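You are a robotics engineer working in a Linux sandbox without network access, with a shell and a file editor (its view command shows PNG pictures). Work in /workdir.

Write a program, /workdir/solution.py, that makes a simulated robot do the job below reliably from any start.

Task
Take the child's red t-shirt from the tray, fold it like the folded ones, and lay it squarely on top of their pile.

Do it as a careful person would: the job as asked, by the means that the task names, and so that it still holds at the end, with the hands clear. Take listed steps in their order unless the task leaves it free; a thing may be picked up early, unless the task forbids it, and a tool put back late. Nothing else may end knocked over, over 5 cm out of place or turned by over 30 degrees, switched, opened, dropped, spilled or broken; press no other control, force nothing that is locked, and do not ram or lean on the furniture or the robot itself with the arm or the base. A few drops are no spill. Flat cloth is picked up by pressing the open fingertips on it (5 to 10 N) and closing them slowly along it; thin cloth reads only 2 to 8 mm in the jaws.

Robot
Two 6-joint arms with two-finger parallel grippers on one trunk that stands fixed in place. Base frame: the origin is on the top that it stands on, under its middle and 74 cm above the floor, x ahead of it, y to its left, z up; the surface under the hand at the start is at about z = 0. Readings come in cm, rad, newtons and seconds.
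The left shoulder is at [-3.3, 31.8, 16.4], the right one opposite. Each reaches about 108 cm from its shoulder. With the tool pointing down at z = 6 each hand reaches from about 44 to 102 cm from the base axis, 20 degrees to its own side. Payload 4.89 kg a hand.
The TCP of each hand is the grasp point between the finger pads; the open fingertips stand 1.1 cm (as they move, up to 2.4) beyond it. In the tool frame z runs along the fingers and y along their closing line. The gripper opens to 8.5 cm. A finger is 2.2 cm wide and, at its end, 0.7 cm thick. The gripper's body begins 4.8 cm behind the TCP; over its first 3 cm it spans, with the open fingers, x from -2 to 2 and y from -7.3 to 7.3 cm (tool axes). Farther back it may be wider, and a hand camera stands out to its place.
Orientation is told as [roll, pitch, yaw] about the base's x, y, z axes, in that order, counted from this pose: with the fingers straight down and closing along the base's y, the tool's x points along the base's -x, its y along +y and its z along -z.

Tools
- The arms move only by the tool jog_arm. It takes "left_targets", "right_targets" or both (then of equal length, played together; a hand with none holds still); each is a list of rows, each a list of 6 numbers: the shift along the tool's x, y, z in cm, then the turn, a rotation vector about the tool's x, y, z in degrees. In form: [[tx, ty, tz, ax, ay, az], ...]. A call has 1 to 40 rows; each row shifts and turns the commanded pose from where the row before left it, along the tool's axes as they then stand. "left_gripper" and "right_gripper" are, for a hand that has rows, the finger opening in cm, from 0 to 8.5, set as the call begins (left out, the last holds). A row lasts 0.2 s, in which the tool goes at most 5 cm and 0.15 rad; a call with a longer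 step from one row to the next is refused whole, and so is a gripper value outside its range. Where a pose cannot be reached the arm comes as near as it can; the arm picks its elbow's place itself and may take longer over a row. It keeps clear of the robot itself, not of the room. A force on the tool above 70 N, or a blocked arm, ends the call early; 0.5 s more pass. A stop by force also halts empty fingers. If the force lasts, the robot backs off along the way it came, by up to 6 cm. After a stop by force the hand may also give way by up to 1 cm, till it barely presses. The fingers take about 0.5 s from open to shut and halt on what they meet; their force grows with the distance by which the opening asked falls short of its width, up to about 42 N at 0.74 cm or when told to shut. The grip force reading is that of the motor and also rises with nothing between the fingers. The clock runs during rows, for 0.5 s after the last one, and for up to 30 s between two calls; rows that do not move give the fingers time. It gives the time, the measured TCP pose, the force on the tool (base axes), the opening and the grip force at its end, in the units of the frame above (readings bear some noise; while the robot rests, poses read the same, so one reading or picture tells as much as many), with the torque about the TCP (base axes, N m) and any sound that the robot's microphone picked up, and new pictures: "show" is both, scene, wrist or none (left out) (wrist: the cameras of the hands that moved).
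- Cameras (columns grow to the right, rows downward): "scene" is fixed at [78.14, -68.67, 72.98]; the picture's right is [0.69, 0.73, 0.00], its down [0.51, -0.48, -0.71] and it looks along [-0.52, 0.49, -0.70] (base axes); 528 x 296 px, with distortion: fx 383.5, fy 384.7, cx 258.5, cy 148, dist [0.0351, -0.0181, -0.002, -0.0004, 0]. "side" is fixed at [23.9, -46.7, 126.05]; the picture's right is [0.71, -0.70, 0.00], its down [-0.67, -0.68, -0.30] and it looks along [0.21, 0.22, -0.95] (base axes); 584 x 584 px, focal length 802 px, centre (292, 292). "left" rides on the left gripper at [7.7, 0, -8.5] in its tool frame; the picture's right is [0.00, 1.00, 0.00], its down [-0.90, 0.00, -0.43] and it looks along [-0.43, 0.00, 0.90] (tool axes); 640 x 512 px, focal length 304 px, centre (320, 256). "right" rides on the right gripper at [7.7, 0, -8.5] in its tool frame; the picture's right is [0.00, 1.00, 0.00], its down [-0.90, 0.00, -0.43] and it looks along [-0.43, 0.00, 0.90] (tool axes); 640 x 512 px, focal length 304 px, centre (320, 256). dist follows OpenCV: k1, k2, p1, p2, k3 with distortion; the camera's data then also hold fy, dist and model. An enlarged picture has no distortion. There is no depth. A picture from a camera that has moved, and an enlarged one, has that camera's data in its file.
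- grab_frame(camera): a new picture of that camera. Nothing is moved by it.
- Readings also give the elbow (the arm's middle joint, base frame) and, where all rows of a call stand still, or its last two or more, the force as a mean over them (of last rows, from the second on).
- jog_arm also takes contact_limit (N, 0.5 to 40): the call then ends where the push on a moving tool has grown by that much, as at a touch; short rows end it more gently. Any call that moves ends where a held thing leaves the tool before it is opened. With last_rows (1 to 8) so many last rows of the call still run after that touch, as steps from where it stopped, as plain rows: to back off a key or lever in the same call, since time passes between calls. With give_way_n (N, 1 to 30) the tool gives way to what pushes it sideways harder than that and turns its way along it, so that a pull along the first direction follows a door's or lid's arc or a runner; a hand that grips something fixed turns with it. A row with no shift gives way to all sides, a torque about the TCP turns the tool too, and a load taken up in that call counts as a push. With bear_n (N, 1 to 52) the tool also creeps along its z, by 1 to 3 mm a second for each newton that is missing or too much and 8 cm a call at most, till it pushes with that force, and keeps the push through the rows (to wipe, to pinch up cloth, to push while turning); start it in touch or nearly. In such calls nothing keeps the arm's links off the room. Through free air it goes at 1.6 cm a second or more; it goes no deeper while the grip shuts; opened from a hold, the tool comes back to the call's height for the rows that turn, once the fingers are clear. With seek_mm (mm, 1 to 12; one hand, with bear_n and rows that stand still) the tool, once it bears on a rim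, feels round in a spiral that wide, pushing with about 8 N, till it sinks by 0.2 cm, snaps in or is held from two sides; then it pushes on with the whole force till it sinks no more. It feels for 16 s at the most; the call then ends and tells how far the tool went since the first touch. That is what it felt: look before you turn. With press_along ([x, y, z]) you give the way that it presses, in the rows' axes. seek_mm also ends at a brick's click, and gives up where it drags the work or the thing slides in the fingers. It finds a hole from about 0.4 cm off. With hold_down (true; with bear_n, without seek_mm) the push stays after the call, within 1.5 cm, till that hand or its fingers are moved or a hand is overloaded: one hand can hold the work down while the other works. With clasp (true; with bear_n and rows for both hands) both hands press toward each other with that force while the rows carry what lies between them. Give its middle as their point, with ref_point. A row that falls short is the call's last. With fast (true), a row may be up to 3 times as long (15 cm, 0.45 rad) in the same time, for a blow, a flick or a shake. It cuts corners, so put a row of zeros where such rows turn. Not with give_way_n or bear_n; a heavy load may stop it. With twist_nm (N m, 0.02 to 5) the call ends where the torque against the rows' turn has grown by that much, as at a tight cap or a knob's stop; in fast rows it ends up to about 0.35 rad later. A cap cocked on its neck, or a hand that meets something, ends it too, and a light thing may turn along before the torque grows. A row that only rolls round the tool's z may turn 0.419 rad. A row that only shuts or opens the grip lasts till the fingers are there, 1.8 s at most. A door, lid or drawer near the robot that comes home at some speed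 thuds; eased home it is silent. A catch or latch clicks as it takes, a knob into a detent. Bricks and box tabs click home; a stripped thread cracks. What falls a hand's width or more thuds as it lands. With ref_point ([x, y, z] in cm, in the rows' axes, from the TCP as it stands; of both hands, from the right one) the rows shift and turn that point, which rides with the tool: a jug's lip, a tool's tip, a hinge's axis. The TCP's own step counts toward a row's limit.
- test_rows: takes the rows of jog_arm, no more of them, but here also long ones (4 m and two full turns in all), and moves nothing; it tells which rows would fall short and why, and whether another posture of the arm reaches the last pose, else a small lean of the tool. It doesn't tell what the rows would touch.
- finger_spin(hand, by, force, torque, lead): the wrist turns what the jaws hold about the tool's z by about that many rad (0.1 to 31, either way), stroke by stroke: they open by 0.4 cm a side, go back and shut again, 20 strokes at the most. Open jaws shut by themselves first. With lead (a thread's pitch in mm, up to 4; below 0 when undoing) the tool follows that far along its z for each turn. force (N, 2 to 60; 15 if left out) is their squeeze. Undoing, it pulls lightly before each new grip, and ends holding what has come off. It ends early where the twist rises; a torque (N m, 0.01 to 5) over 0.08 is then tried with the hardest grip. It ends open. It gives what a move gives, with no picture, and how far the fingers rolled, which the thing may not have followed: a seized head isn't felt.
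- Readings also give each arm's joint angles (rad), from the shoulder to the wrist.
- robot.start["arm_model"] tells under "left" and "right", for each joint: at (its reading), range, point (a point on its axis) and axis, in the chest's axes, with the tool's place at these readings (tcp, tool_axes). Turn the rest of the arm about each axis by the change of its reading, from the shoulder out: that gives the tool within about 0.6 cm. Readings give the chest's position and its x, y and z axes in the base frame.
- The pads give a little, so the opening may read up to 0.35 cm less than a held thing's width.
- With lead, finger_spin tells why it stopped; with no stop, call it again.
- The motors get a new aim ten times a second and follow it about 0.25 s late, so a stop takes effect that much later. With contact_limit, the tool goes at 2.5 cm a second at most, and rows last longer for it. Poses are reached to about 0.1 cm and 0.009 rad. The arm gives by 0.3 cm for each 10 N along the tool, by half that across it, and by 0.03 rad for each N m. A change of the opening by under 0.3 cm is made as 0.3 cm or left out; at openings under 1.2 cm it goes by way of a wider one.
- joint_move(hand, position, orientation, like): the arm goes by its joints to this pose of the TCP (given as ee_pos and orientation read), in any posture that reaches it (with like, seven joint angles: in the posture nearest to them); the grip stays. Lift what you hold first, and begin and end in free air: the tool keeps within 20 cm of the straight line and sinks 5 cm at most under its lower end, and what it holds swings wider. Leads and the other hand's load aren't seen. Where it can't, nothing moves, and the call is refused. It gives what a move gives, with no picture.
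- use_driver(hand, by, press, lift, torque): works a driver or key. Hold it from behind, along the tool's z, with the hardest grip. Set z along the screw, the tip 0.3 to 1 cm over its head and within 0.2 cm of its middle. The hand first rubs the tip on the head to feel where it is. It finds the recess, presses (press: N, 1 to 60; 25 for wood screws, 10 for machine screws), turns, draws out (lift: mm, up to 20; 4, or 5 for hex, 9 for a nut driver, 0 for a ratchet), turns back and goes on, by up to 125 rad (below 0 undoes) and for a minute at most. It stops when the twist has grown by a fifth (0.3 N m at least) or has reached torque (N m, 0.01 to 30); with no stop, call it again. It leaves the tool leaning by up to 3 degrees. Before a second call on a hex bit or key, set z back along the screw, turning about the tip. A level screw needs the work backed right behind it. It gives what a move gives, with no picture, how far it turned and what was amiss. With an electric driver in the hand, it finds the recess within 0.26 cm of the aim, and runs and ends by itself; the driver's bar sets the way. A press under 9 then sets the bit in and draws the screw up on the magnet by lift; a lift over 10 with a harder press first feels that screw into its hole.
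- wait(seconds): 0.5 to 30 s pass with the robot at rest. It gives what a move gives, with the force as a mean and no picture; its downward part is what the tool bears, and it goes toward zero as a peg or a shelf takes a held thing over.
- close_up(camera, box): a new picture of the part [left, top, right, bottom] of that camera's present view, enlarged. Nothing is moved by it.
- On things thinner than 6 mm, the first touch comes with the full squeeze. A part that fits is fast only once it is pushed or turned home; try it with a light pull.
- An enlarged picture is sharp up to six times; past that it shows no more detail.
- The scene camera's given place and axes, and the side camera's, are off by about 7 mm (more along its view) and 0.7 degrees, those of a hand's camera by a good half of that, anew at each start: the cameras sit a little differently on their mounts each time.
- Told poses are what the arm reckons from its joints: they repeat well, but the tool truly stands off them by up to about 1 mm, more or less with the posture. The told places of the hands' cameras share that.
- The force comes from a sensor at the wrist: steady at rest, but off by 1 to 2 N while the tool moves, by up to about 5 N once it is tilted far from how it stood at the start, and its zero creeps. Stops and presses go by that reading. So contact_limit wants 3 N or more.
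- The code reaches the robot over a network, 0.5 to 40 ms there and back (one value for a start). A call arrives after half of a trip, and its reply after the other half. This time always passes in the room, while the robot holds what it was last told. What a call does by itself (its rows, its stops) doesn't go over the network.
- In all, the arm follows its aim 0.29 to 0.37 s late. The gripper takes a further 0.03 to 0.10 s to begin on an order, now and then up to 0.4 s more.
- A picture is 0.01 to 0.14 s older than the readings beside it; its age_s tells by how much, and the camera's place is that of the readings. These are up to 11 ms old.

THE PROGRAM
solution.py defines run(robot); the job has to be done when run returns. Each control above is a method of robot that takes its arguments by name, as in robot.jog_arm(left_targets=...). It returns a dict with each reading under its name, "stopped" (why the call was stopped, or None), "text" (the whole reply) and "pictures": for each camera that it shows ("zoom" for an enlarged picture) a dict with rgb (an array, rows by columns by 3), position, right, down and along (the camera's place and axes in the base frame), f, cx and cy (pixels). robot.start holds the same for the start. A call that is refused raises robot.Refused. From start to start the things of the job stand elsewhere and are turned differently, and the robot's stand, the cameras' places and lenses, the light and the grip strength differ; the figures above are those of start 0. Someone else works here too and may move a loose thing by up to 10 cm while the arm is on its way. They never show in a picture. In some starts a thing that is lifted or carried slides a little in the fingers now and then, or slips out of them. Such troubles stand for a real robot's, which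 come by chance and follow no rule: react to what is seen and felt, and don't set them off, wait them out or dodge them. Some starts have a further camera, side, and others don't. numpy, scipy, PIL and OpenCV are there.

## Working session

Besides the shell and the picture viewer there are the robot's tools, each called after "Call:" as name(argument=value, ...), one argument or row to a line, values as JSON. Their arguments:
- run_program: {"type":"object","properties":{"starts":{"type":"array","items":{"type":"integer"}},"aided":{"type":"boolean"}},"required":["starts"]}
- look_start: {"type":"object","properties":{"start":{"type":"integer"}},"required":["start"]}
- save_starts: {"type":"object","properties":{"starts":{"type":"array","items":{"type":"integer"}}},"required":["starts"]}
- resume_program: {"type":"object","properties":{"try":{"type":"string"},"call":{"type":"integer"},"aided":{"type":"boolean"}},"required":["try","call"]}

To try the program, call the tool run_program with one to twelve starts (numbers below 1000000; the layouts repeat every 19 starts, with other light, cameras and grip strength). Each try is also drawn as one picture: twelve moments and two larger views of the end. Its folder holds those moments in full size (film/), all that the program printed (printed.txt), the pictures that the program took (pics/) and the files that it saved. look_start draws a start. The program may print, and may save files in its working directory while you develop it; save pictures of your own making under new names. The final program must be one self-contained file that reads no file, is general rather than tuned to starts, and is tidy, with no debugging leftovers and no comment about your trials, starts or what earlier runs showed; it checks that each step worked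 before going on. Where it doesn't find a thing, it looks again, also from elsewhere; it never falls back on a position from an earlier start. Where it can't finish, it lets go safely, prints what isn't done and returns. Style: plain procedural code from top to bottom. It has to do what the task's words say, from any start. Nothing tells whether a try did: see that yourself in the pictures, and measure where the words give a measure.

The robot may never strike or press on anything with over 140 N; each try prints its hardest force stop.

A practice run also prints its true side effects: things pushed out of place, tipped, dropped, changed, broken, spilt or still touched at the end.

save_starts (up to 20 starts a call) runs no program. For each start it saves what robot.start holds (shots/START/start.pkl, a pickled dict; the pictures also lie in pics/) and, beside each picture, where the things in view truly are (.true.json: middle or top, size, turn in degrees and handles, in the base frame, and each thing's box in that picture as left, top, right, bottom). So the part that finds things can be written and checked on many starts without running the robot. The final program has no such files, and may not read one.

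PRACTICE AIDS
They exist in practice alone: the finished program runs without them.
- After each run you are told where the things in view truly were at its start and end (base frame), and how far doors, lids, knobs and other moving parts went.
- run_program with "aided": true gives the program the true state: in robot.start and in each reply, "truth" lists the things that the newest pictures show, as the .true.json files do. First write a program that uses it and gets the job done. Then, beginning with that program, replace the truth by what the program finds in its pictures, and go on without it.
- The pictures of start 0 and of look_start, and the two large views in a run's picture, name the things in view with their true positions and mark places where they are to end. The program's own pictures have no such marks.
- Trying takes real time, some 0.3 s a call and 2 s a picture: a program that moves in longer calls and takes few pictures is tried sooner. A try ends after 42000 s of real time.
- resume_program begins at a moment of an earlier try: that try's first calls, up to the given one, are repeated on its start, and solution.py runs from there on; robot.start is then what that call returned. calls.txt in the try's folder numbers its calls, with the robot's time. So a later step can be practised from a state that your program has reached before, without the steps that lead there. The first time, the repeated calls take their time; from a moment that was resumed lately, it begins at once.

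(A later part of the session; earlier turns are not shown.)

```bash
cd /workdir; ls dev; cat dev/build.sh; wc -l dev/p*.py; cat dev/p1_arms.py
```

```text
__pycache__
build.sh
counter
data.py
kin.py
lib0.py
lib1.py
mock.py
mont.py
ortho.py
p1_arms.py
p2_look.py
p35_shirt.py
p3_find.py
p4_plan.py
p5_steps.py
plan_view.py
reach.pkl
shirts.py
show.py
sub.py
worlds.pkl
x_gather.py
x_log.py
x_probe.py
#!/bin/bash
# build.sh [extra files...]: concatenates the parts (+ extras) into solution.py
cd /workdir; cat dev/p1_*.py dev/p2_*.py dev/p3_*.py dev/p35_*.py dev/p4_*.py dev/p5_*.py "$@" > solution.py; python -m py_compile solution.py && wc -l solution.py
  314 dev/p1_arms.py
   84 dev/p2_look.py
  101 dev/p35_shirt.py
  126 dev/p3_find.py
  303 dev/p4_plan.py
  289 dev/p5_steps.py
   25 dev/plan_view.py
 1242 total
"""Take the red t-shirt from its tray, fold it and lay it on the pile of folded ones.

The shirt is shaken out by its sleeves and laid flat on its face by its hem, with both hands. One
hand then folds the sides in and the hem up, and turns the bundle over onto the pile. All places
come from the hands' cameras. Lengths are in cm; angles are in rad unless they are called degrees.
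"""
import functools
import itertools

import cv2
import numpy as np
from scipy import ndimage
from scipy.spatial import cKDTree
from scipy.spatial.transform import Rotation

HANDS = ("left", "right")
OTHER = {"left": "right", "right": "left"}
UP = np.array([0.0, 0.0, 1.0])

# The robot: two mirrored six-joint arms and the camera mast between them.
MIRROR = {"left": -1, "right": 1}
SHOULDER = {"left": np.array([6.0, 42.0, 16.4]), "right": np.array([6.0, -42.0, 16.4])}
UPPER_ARM, FOREARM, WRIST_OFFSET, WRIST, TOOL = 42.5, 39.2, 13.35, 10.0, 24.2
JOINT_LOW = np.array([-2.967, -1.658, 0.035, -1.152, 0.3, -3.054])
JOINT_HIGH = np.array([2.967, 1.955, 2.862, 4.765, 2.84, 3.054])
MAST = (np.array([[0.3, 0.0, 8.0], [0.0, 0.0, 0.0]]), np.array([[-17.0, 0.0, 82.0], [0.0, 0.0, 5.0]]),
        np.array([1.8, 5.4]))
LINK_RADII = np.array([7.6, 6.0, 5.0, 6.1, 4.3, 4.6, 4.1, 4.0, 1.9, 2.5, 1.4])
KEEP_OFF = 2.6
TOOL_DOWN = np.diag([-1.0, 1.0, -1.0])
FINGERTIP = 2.4
CAMERA_PLACE = np.array([7.7, 0.0, -8.5])
CAMERA_AXES = np.array([[0.0, 1.0, 0.0], [-0.903, 0.0, -0.429], [-0.429, 0.0, 0.903]])
FOCAL, PICTURE_MIDDLE = 303.8, np.array([320.0, 256.0])
WIDE_OPEN = 8.5
TUCKED = np.array([0.0, -0.62, 2.0, 1.38, np.pi / 2, 0.0])
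PARKED = np.array([-1.9, -0.3, 1.85, 1.55, np.pi / 2, 0.0])

# The things: the heights of the tray's rim and of the pile, how far the pile's board stands out under it,
# the hue from which on cloth counts as red, and the length and width of the flat shirt's body.
TRAY_RIM, PILE_HEIGHT, BOARD_MARGIN = 3.0, 5.0, 3.6
RED = 0.22
BODY = np.array([44.0, 32.0])
SLEEVE_SPAN = 42.0

# Planning: the step between tool orientations, the grid of the reach maps and the heights of a pinch.
NOTCH = np.radians(15)
REACH_HALF, REACH_CELL, REACH_LEVELS = 102, 3.0, np.linspace(0.5, 45.5, 4)
APPROACH = (16.0, 12.0, 8.0, 4.0, 0.4)
PINCH = len(APPROACH) - 1

# The bundle is pinched this far inside its fold, and the fold comes to lie this far beyond the fingertips.
BUNDLE_INSET, BUNDLE_LEAD = 3.2, 7.8

# The ways of laying the shirt down with two hands, in a frame at the end of the stroke: the corners of the
# stroke (along, height), the places that the body and the sleeves come to lie on (one side of them), and
# the places that both hands, or one of them, must be able to pinch afterwards.
STROKES = {
    "sleeves": {"way": [(-30, 42), (-30, 31.5)], "choices": 12, "both": [(-28, 14)], "either": [],
                "body": [(1, 0), (1, 8), (1, 16), (-10, 16), (-20, 16), (-30, 16), (-30, 8), (-30, 0), (-15, 0)],
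                "sleeves": [(0, 22), (-5, 20)]},
    "hem": {"way": [(-41, 44), (-34, 38)], "choices": 12, "both": [], "either": [(0, 15), (-30, 18), (-30, 0), (0, 0)],
            "body": [(2, 0), (2, 8), (2, 16), (-8, 16), (-18, 16), (-28, 16), (-38, 14), (-42, 6), (-42, 0),
                     (-28, 0), (-14, 0)],
            "sleeves": [(-25, 20), (-29, 21), (-33, 21)]},
    "relay": {"way": [(-12, 42), (-12, 31.5)], "choices": 40, "both": [(0, -21)], "either": [],
              "body": [(3, 0), (3, 8), (3, 16), (-6, 16), (-14, 16), (-14, 8), (-14, 0)], "sleeves": []},
}

# What is known at the moment: the robot, its last readings and what it has seen.
world = {}


class Setback(Exception):
    """A step did not work out."""


# ---------------------------------------------------------------- geometry

def unit(vector):
    return vector / np.linalg.norm(vector, axis=-1, keepdims=True)


def length(vector):
    return np.linalg.norm(vector, axis=-1)


def dot(a, b):
    return np.einsum("...i,...i->...", a, b)


def wrap(angle):
    return (angle + np.pi) % (2 * np.pi) - np.pi


def heading(vector):
    return np.arctan2(vector[..., 1], vector[..., 0])


def direction(angle):
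    return np.stack([np.cos(angle), np.sin(angle)], -1)


def leftward(vector):
    return np.stack([-vector[..., 1], vector[..., 0]], -1)


def raised(xy, z):
    xy = np.asarray(xy, float)
    return np.concatenate([xy, np.broadcast_to(np.asarray(z, float)[..., None], xy.shape[:-1] + (1,))], -1)


def subdivide(rows, counts):
    """The rows, with the step to each next one cut into so many equal parts."""
    parts = [np.linspace(a, b, int(n) + 1)[1:] for a, b, n in zip(rows, rows[1:], counts)]
    return np.concatenate([np.asarray(rows)[:1]] + parts)


def pick(capsules, index):
    starts, ends, radii = capsules
    return starts[..., index, :], ends[..., index, :], radii[index]


def gap(first, second):
    """The least distance between two sets of capsules (starts, ends, radii)."""
    u, v = (first[1] - first[0])[..., :, None, :], (second[1] - second[0])[..., None, :, :]
    w = first[0][..., :, None, :] - second[0][..., None, :, :]
    uu, vv, uv, uw, vw = dot(u, u), dot(v, v), dot(u, v), dot(u, w), dot(v, w)
    s = np.clip((uv * vw - vv * uw) / np.maximum(uu * vv - uv * uv, 1e-9), 0, 1)
    t = np.clip((uv * s + vw) / vv, 0, 1)
    s = np.clip((uv * t - uw) / uu, 0, 1)
    squared = dot(w, w) + s * (s * uu + 2 * uw) + t * (t * vv - 2 * vw) - 2 * s * t * uv
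    return (np.sqrt(np.maximum(squared, 0)) - first[2][:, None] - second[2]).min((-1, -2))


# ---------------------------------------------------------------- the arms

def arm_plane(hand, pan):
    """The level directions along the arm and toward the side on which its wrist is set off."""
    out = raised(direction(MIRROR[hand] * pan), 0)
    return out, MIRROR[hand] * np.cross(UP, out)


def skeleton(hand, q):
    """The elbow, the wrist's points, the TCP, the tool's axes and the arm's side at joint angles q."""
    out, side = arm_plane(hand, q[..., 0])
    lift, bend, pitch, swing, spin = (q[..., i, None] for i in range(1, 6))
    elbow = SHOULDER[hand] + UPPER_ARM * (np.sin(lift) * out + np.cos(lift) * UP)
    wrist = elbow + FOREARM * (np.sin(lift + bend) * out + np.cos(lift + bend) * UP)
    droop = lift + bend - pitch
    link = np.cos(droop) * out - np.sin(droop) * UP
    z = np.cos(swing) * side - np.sin(swing) * (np.cos(droop) * UP + np.sin(droop) * out)
    x = -np.cos(spin) * link - MIRROR[hand] * np.sin(spin) * np.cross(z, link)
    knee = wrist + WRIST_OFFSET * side
    root = knee + WRIST * link
    return elbow, wrist, knee, root, root + TOOL * z, np.stack([x, np.cross(z, x), z], -1), side


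def tool_pose(hand, q):
    return skeleton(hand, q)[4:6]


def joints_for(hand, tcp, axes):
    """The joint angles for a pose of the tool; NaN where it is out of reach."""
    x, z = axes[..., 0], axes[..., 2]
    root = tcp - TOOL * z - SHOULDER[hand]
    with np.errstate(invalid="ignore", divide="ignore"):
        pan = wrap(MIRROR[hand] * heading(root) - np.arcsin(WRIST_OFFSET / length(root[..., :2])))
        out, side = arm_plane(hand, pan)
        droop = np.arctan2(-dot(z, out), -z[..., 2])
        link = np.cos(droop)[..., None] * out - np.sin(droop)[..., None] * UP
        reach, rise = dot(root - WRIST * link, out), (root - WRIST * link)[..., 2]
        bend = np.arccos((reach ** 2 + rise ** 2 - UPPER_ARM ** 2 - FOREARM ** 2) / (2 * UPPER_ARM * FOREARM))
        lift = np.arctan2(reach, rise) - np.arctan2(FOREARM * np.sin(bend), UPPER_ARM + FOREARM * np.cos(bend))
        spin = MIRROR[hand] * np.arctan2(-dot(np.cross(z, link), x), -dot(link, x))
        pitch = wrap(lift + bend - droop - 1.8) + 1.8
        return np.stack([pan, lift, bend, pitch, np.arccos(dot(z, side)), spin], -1)


def links(hand, q):
    """The arm as capsules: foot, shoulder, upper arm, elbow, forearm, wrist (3), camera, knuckles, tips."""
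    elbow, wrist, knee, root, tcp, axes, side = skeleton(hand, q)
    x, y, z = np.moveaxis(axes, -1, 0)
    shoulder = np.broadcast_to(SHOULDER[hand], tcp.shape)
    ends = [(shoulder * [1, 1, 0], shoulder + UP), (shoulder, shoulder + 14.1 * side),
            (shoulder + 13.9 * side, elbow + 13.9 * side), (elbow + 15.7 * side, elbow - side),
            (elbow + 0.7 * side, wrist + 0.7 * side), (wrist - 1.6 * side, knee),
            (knee + 0.24 * (knee - root), root), (root - 2.1 * z, tcp - 9 * z),
            (tcp - 12 * z + 4 * x, tcp - 10.5 * z + 8.2 * x),
            (tcp - 6 * z - 5 * y, tcp - 6 * z + 5 * y), (tcp - 4.2 * y, tcp + 4.2 * y)]
    return np.stack([a for a, _ in ends], -2), np.stack([b for _, b in ends], -2), LINK_RADII


def clearance(hand, q, other_q=None):
    """How far the arm is from its limits, the table, the robot's body and the other arm."""
    arm = links(hand, q)
    moving, wrist = pick(arm, slice(2, None)), pick(arm, slice(5, None))
    lowest = np.minimum(arm[0], arm[1])[..., 2] - LINK_RADII
    room = [gap(wrist, pick(arm, slice(0, 3))) - KEEP_OFF, gap(moving, MAST) - KEEP_OFF,
            lowest[..., 2:9].min(-1) - 5.5, lowest[..., 9] - 1,
            40 * (np.minimum(q - JOINT_LOW, JOINT_HIGH - q).min(-1) - 0.02), 20 * (q[..., 2] - 0.22)]
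    if other_q is not None:
        room.append(gap(moving, links(OTHER[hand], other_q)) - KEEP_OFF)
    return np.nan_to_num(np.min(room, 0), nan=-99)


def crowding(room):
    """What it costs to have so little clearance."""
    return 0.5 * np.clip(3 - room, 0, None) ** 2 + 100 * (room < 0)


def leaning(closing, side, ahead, twist):
    """Tool axes for jaws that close along a heading, leant across and along that line, then twisted."""
    angles = np.stack(np.broadcast_arrays(side, ahead, closing + twist - np.pi / 2), -1)
    turn = Rotation.from_euler("yxz", angles.reshape(-1, 3)).as_matrix()
    return turn.reshape(angles.shape[:-1] + (3, 3)) @ TOOL_DOWN


def pose(hand):
    reading = world["reading"]
    turn = Rotation.from_euler("xyz", reading[hand + "_orientation"]).as_matrix()
    return np.array(reading[hand + "_ee_pos"], float), turn @ TOOL_DOWN


def joints(hand):
    return np.delete(world["reading"][hand + "_joint angles"], 2)


def jog(rows, grip=None, **options):
    """One call of jog_arm with rows for each hand that is named."""
    for hand, targets in rows.items():
        options[hand + "_targets"] = np.asarray(targets, float).tolist()
        if grip is not None:
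            options[hand + "_gripper"] = float(grip)
    world["reading"] = world["robot"].jog_arm(**options)
    return world["reading"]["stopped"]


def stay(hands, rows, grip=None, **options):
    return jog({hand: np.zeros((rows, 6)) for hand in hands}, grip, **options)


def follow(paths, step=4.5, grip=None, **options):
    """Move the hands together through their lists of poses."""
    paths = {hand: [pose(hand)] + list(path) for hand, path in paths.items()}
    rows = {hand: [] for hand in paths}
    for leg in range(len(next(iter(paths.values()))) - 1):
        moves = {}
        for hand, path in paths.items():
            (start, axes), (end, end_axes) = path[leg:leg + 2]
            moves[hand] = end - start, axes, Rotation.from_matrix(axes.T @ end_axes).as_rotvec()
        count = int(max(max(length(shift) / step, length(turn) / 0.145) for shift, _, turn in moves.values())) + 1
        for (hand, (shift, axes, turn)), k in itertools.product(moves.items(), range(count)):
            axes = axes @ Rotation.from_rotvec(turn * k / count).as_matrix()
            rows[hand].append(np.r_[axes.T @ shift, np.degrees(turn)] / count)
    for first in range(0, len(next(iter(rows.values()))), 40):
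        stopped = jog({hand: part[first:first + 40] for hand, part in rows.items()}, grip, **options)
        if stopped or "out of reach" in world["reading"]["text"]:
            break
    for hand, path in paths.items():
        if length(pose(hand)[0] - path[-1][0]) > 1.5 and not (stopped and "contact_limit" in options):
            raise Setback(f"the {hand} hand did not get where it was to go ({stopped or 'out of reach'})")


def poses(ways, part=slice(None)):
    """The lists of poses for this part of the hands' ways, which are given in joint angles."""
    return {hand: list(zip(*tool_pose(hand, way[part]))) for hand, way in ways.items()}


def free_route(hand, goal):
    """Joint angles along a clear way to the goal, direct or by way of the tucked arm; else None."""
    start, other = joints(hand), joints(OTHER[hand])
    floor = min(tool_pose(hand, np.array([start, goal]))[0][:, 2].min() - 1.5, 20)
    needed = min(clearance(hand, start, other) - 0.2, max(clearance(hand, goal, other), 0) - 0.2, 1.5)
    if clearance(hand, goal, other) < needed:
        return None
    tucked = np.array([TUCKED + q * [1, 0, 0, 0, 0, 1] for q in (start, goal)])
    shares, best = np.linspace(0, 1, 6), None
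    ways = [[start, start + a * (tucked[0] - start), goal + b * (tucked[1] - goal), goal]
            for a, b in itertools.product(shares, shares)]
    scatter = np.random.default_rng(0).normal(size=(150, 2, 6)) * [0.4, 0.15, 0.2, 0.3, 0.3, 0.4]
    for batch in (ways, [[start, *(tucked + shift), goal] for shift in scatter]):
        for way in map(np.array, batch):
            steps = np.abs(np.diff(way, axis=0)).max(1)
            if best is None or steps.sum() < best[0]:
                route = subdivide(way, np.ceil(steps / 0.05))
                if clearance(hand, route, other).min() >= needed and tool_pose(hand, route)[0][:, 2].min() >= floor:
                    best = steps.sum(), route
        if best:
            return best[1]
    return None


def even_rows(hand, route):
    """The route thinned out to poses that are one full row apart."""
    fine = subdivide(route, np.full(len(route) - 1, 4))
    tcp, axes = tool_pose(hand, fine)
    turns = Rotation.from_matrix(np.swapaxes(axes[:-1], 1, 2) @ axes[1:]).magnitude()
    effort = np.r_[0, np.cumsum(np.maximum(length(np.diff(tcp, axis=0)) / 4.3, turns / 0.138) + 1e-6)]
    marks = np.linspace(0, effort[-1], int(effort[-1]) + 2)[1:]
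    return np.stack([np.interp(marks, effort, angle) for angle in fine.T], -1)


def travel(hand, goal):
    """Take an empty hand to these joint angles, parking the other arm if it is in the way."""
    if np.abs(joints(hand) - goal).max() < 0.01:
        return
    route = free_route(hand, goal)
    if route is None and not np.allclose(goal, PARKED):
        travel(OTHER[hand], PARKED)
        route = free_route(hand, goal)
    if route is None:
        raise Setback(f"the {hand} arm has no clear way")
    follow(poses({hand: even_rows(hand, route)}), grip=WIDE_OPEN)
```

```bash
cd /workdir; cat dev/p2_look.py dev/p3_find.py
```

```text
# ---------------------------------------------------------------- looking

def camera_pose(tcp, axes):
    return tcp + axes @ CAMERA_PLACE, CAMERA_AXES @ np.swapaxes(axes, -1, -2)


def to_pixels(eye, axes, points, focal=FOCAL, middle=PICTURE_MIDDLE):
    local = (points - eye[..., None, :]) @ np.swapaxes(axes, -1, -2)
    return focal * local[..., :2] / np.maximum(local[..., 2:], 1e-3) + middle


def in_sight(hand, q, other_q, points):
    """Which of the points the hand's camera sees, past its fingers, the arms and the mast."""
    eye, axes = camera_pose(*tool_pose(hand, q))
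    column, row = np.moveaxis(to_pixels(eye, axes, points), -1, 0)
    aside = np.abs(column - PICTURE_MIDDLE[0])
    seen = (aside < 315) & (row > 4) & ((row < 296) | (aside < 80) & (row < 440))
    rays = (*np.broadcast_arrays(eye[..., None, None, :], points[:, None, :]), np.zeros(1))
    for starts, ends, radii in (pick(links(hand, q), slice(0, 6)), links(OTHER[hand], other_q), MAST):
        seen &= gap(rays, (starts[..., None, :, :], ends[..., None, :, :], radii)) > 0
    return seen


def shown(view, places, z=0.0):
    return in_sight(view["hand"], view["q"], view["other_q"], raised(places, z))


def sample(view, layer, places, z=0.0):
    """The values of one of the view's layers at these places."""
    pixels = to_pixels(view["eye"], view["axes"], raised(places, z), *view["lens"])
    return ndimage.map_coordinates(view[layer], np.moveaxis(pixels[..., ::-1], -1, 0), order=1, mode="nearest")


def take_picture(hand, close_up_of=None):
    """A picture with its camera's place. Its hue is high on red, low on yellow and near 0 on wood or white."""
    if close_up_of is None:
        picture = world["robot"].grab_frame(camera=hand)["pictures"][hand]
    else:
        middle = to_pixels(*camera_pose(*pose(hand)), close_up_of[None])[0].clip(80, 2 * PICTURE_MIDDLE - 81)
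        box = np.r_[middle - 80, middle + 80].astype(int).tolist()
        picture = world["robot"].close_up(camera=hand, box=box)["pictures"]["zoom"]
    red, green, blue = np.moveaxis(cv2.GaussianBlur(picture["rgb"].astype("f4"), (0, 0), 0.8) + 4, -1, 0)
    return {"hue": np.log(red * blue / green ** 2), "warmth": np.log(red / blue), "brown": red - blue,
            "light": np.log(red * green * blue) / 3, "eye": np.array(picture["position"], float),
            "axes": np.array([picture["right"], picture["down"], picture["along"]], float),
            "lens": (picture["f"], np.array([picture["cx"], picture["cy"]])),
            "hand": hand, "q": joints(hand), "other_q": joints(OTHER[hand])}


def look(places, avoid=(), heights=(46, 54, 62)):
    """Take a picture of these places from as straight above as can be, and not from the places to avoid."""
    middle = (places.min(0) + places.max(0)) / 2
    offsets = [radius * direction(angle) for radius in (9, 18, 30, 45) for angle in np.arange(8) * np.pi / 4]
    eyes = np.array([raised(middle + offset, z) for offset in [0] + offsets for z in heights])
    aims = unit(raised(middle, 0) - eyes)
    slants = Rotation.from_rotvec(np.cross(-UP, aims) / np.sinc(np.arccos(-aims[:, 2:]) / np.pi)).as_matrix()
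    rolls = leaning(np.arange(16) * np.pi / 8, 0.2, 0, 0)
    axes = (slants[:, None] @ rolls).reshape(-1, 3, 3)
    eyes = eyes.repeat(len(rolls), 0)
    slant_cost = 14 * (length(eyes[:, :2] - middle) / eyes[:, 2]) ** 2 + 0.03 * eyes[:, 2]
    slant_cost += sum(20 * (length(eyes - eye) < 14) for eye in avoid)
    choices = []
    for hand in HANDS:
        q = joints_for(hand, eyes - axes @ CAMERA_PLACE, axes)
        for other_q in (joints(OTHER[hand]), PARKED):
            cost = slant_cost + crowding(clearance(hand, q, other_q)) + 0.8 * np.abs(q - joints(hand)).max(1)
            cost += 0.8 * np.abs(other_q - joints(OTHER[hand])).max()
            fit = np.flatnonzero(cost < 100)
            cost = cost[fit] + 60 * (~in_sight(hand, q[fit], other_q, raised(places, 0))).mean(1)
            choices += [(cost[k], hand, q[fit[k]], other_q) for k in np.argsort(cost)[:1]]
    if not choices:
        raise Setback("no camera can be brought to look")
    _, hand, q, other_q = min(choices, key=lambda choice: choice[0])
    travel(OTHER[hand], other_q)
    travel(hand, q)
    return take_picture(hand)


def disc(middle, radius):
    """Some places that stand for a round patch."""
    return middle + np.concatenate([share * radius * direction(np.arange(count) * 2 * np.pi / count)
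                                    for share, count in ((0, 1), (0.55, 7), (1, 16))])


# ---------------------------------------------------------------- finding the table, the tray and the pile

def frame(middle, along, size=(0.0, 0.0)):
    """A level frame or box. Its first coordinate runs along, its second one to the left of that."""
    along = unit(np.asarray(along, float))
    return {"middle": np.asarray(middle, float), "along": along, "axes": np.array([along, leftward(along)]),
            "size": np.asarray(size, float)}


def to_frame(box, places):
    return (places - box["middle"]) @ box["axes"].T


def from_frame(box, local):
    return box["middle"] + np.asarray(local, float) @ box["axes"]


def depth_in(box, places):
    """How far the places are inside the box; below 0 outside it."""
    return (box["size"] / 2 - np.abs(to_frame(box, places))).min(-1)


def turned(box, toward):
    """The same box, with the one of its four directions that points most nearly this way as its first."""
    quarters = int(np.rint(wrap(heading(toward) - heading(box["along"])) / (np.pi / 2)))
    return frame(box["middle"], direction(heading(box["along"]) + quarters * np.pi / 2), np.roll(box["size"], quarters))


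def square(middle, half, cell):
    """A square grid of places."""
    marks = np.arange(-half, half + cell / 2, cell)
    return middle + np.stack(np.meshgrid(marks, marks, indexing="ij"), -1)


def fit_box(places, scores, seed, cell):
    """The rectangle round the seed in which the scores of the places have the greatest sum."""
    jitter = np.random.default_rng(0).uniform(-0.5, 0.5, (scores.size, 2))
    cells, scores = (places.reshape(-1, 2) - seed) / cell + jitter, scores.ravel()
    zero = int(length(cells).max()) + 2
    best = -np.inf, None
    for angle in np.radians(np.arange(90)):
        box = frame(seed, direction(angle))
        bins = (cells @ box["axes"].T + zero).astype(int)
        bounds = np.full((2, 2), zero) + [-(zero // 8), zero // 8]
        for axis in (0, 1, 0, 1):
            between = (bins[:, 1 - axis] > bounds[1 - axis, 0]) & (bins[:, 1 - axis] <= bounds[1 - axis, 1])
            total = np.cumsum(np.bincount(bins[between, axis], scores[between], 2 * zero))
            bounds[axis] = total[:zero].argmin(), zero + total[zero:].argmax()
        gain = total[bounds[1, 1]] - total[bounds[1, 0]]
        if gain > best[0]:
            edges = (bounds + 1 - zero) * cell
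            best = gain, frame(from_frame(box, edges.mean(1)), box["along"], edges[:, 1] - edges[:, 0])
    return best[1]


def find_table(views):
    """The table's top: the rectangle that is as brown as the wood on which the robot stands."""
    places = square(0, 110, 1.0).reshape(-1, 2)
    stand = (np.abs(places[:, 0] - 6) < 16) & (np.abs(places[:, 1]) < 34)
    brown = np.full(len(places), -np.inf)
    for view in views:
        seen = shown(view, places) & (length(places - view["eye"][:2]) < 85)
        if (seen & stand).sum() > 100:
            values = sample(view, "brown", places)
            brown[seen] = np.maximum(brown, values / np.median(values[seen & stand]))[seen]
    known = np.isfinite(brown)
    if not known.any():
        raise Setback("the table is not to be seen")
    divide = (1 + np.percentile(brown[known], 20)) / 2
    return fit_box(places, np.where(known, np.clip(5 * (brown - divide), -1, 1), -0.02), np.zeros(2), 1.0)


def find_patch(views, sign, z):
    """The middle of the largest red (sign 1) or yellow (sign -1) patch on the table; else None."""
    places = square(0, 110, 1.0)
    on_table = depth_in(world["table"], places) > 0
    best = 60, None
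    for view in views:
        mask = on_table & (sign * sample(view, "hue", places, z) > 0.27)
        mask[mask] = shown(view, places[mask], z)
        labels, count = ndimage.label(ndimage.binary_opening(mask, iterations=2))
        for label in range(1, count + 1):
            if (labels == label).sum() > best[0]:
                best = (labels == label).sum(), places[labels == label].mean(0)
    return best[1]


def find_tray(view, seed):
    """The tray's rim: the box round the seed that is paler than the wood next to it; else None."""
    places = square(seed, 30, 0.5)
    known = depth_in(world["table"], places) > 0
    known[known] = shown(view, places[known], TRAY_RIM)
    tan = sample(view, "warmth", places, TRAY_RIM) - 0.2 * sample(view, "light", places, TRAY_RIM)
    red, away = sample(view, "hue", places, TRAY_RIM) > 0.15, length(places - seed)
    inner, outer = tan[known & ~red & (away < 12)], tan[known & ~red & (away > 22)]
    if min(len(inner), len(outer)) < 100 or np.median(outer) - np.median(inner) < 0.08:
        return None
    tan = np.where(red & (away < 15), np.median(inner), np.where(known, tan, np.median(outer)))
    return fit_box(places, ndimage.gaussian_filter(tan, 7) - tan - 0.01, seed, 0.5)


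def seams(view, places, z):
    """How strongly fine dark lines show at the places of a grid with cells of 0.2 cm."""
    light = sample(view, "light", places, z)
    return ndimage.gaussian_filter(ndimage.grey_closing(light, size=7) - light, 1)


def find_pile(view):
    """The top shirt of the pile, pointing from its collar to its folded end; None if it is not in sight."""
    z = PILE_HEIGHT - 0.4
    seed = find_patch([view], -1, z)
    if seed is None:
        return None
    places = square(seed, 20, 0.25)
    hue = sample(view, "hue", places, z)
    divide = (np.median(hue[length(places - seed) < 6]) + np.median(hue[length(places - seed) > 17])) / 2
    box = fit_box(places, np.clip(12 * (divide - hue), -1, 1), seed, 0.25)
    if not shown(view, from_frame(box, square(0, 0.5, 0.25).reshape(-1, 2) * box["size"]), z).all():
        return None
    ends = [turned(box, direction(heading(box["along"]) + quarter * np.pi / 2)) for quarter in range(4)]
    box = max(ends, key=lambda end: seams(view, from_frame(
        end, square([4.6 - end["size"][0] / 2, 0], 3.2, 0.2)), z).mean())
    collar, rounding = 0.9, 0.9
    return frame(from_frame(box, (-collar / 2, 0)), box["along"], box["size"] + (collar + rounding, rounding))
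```

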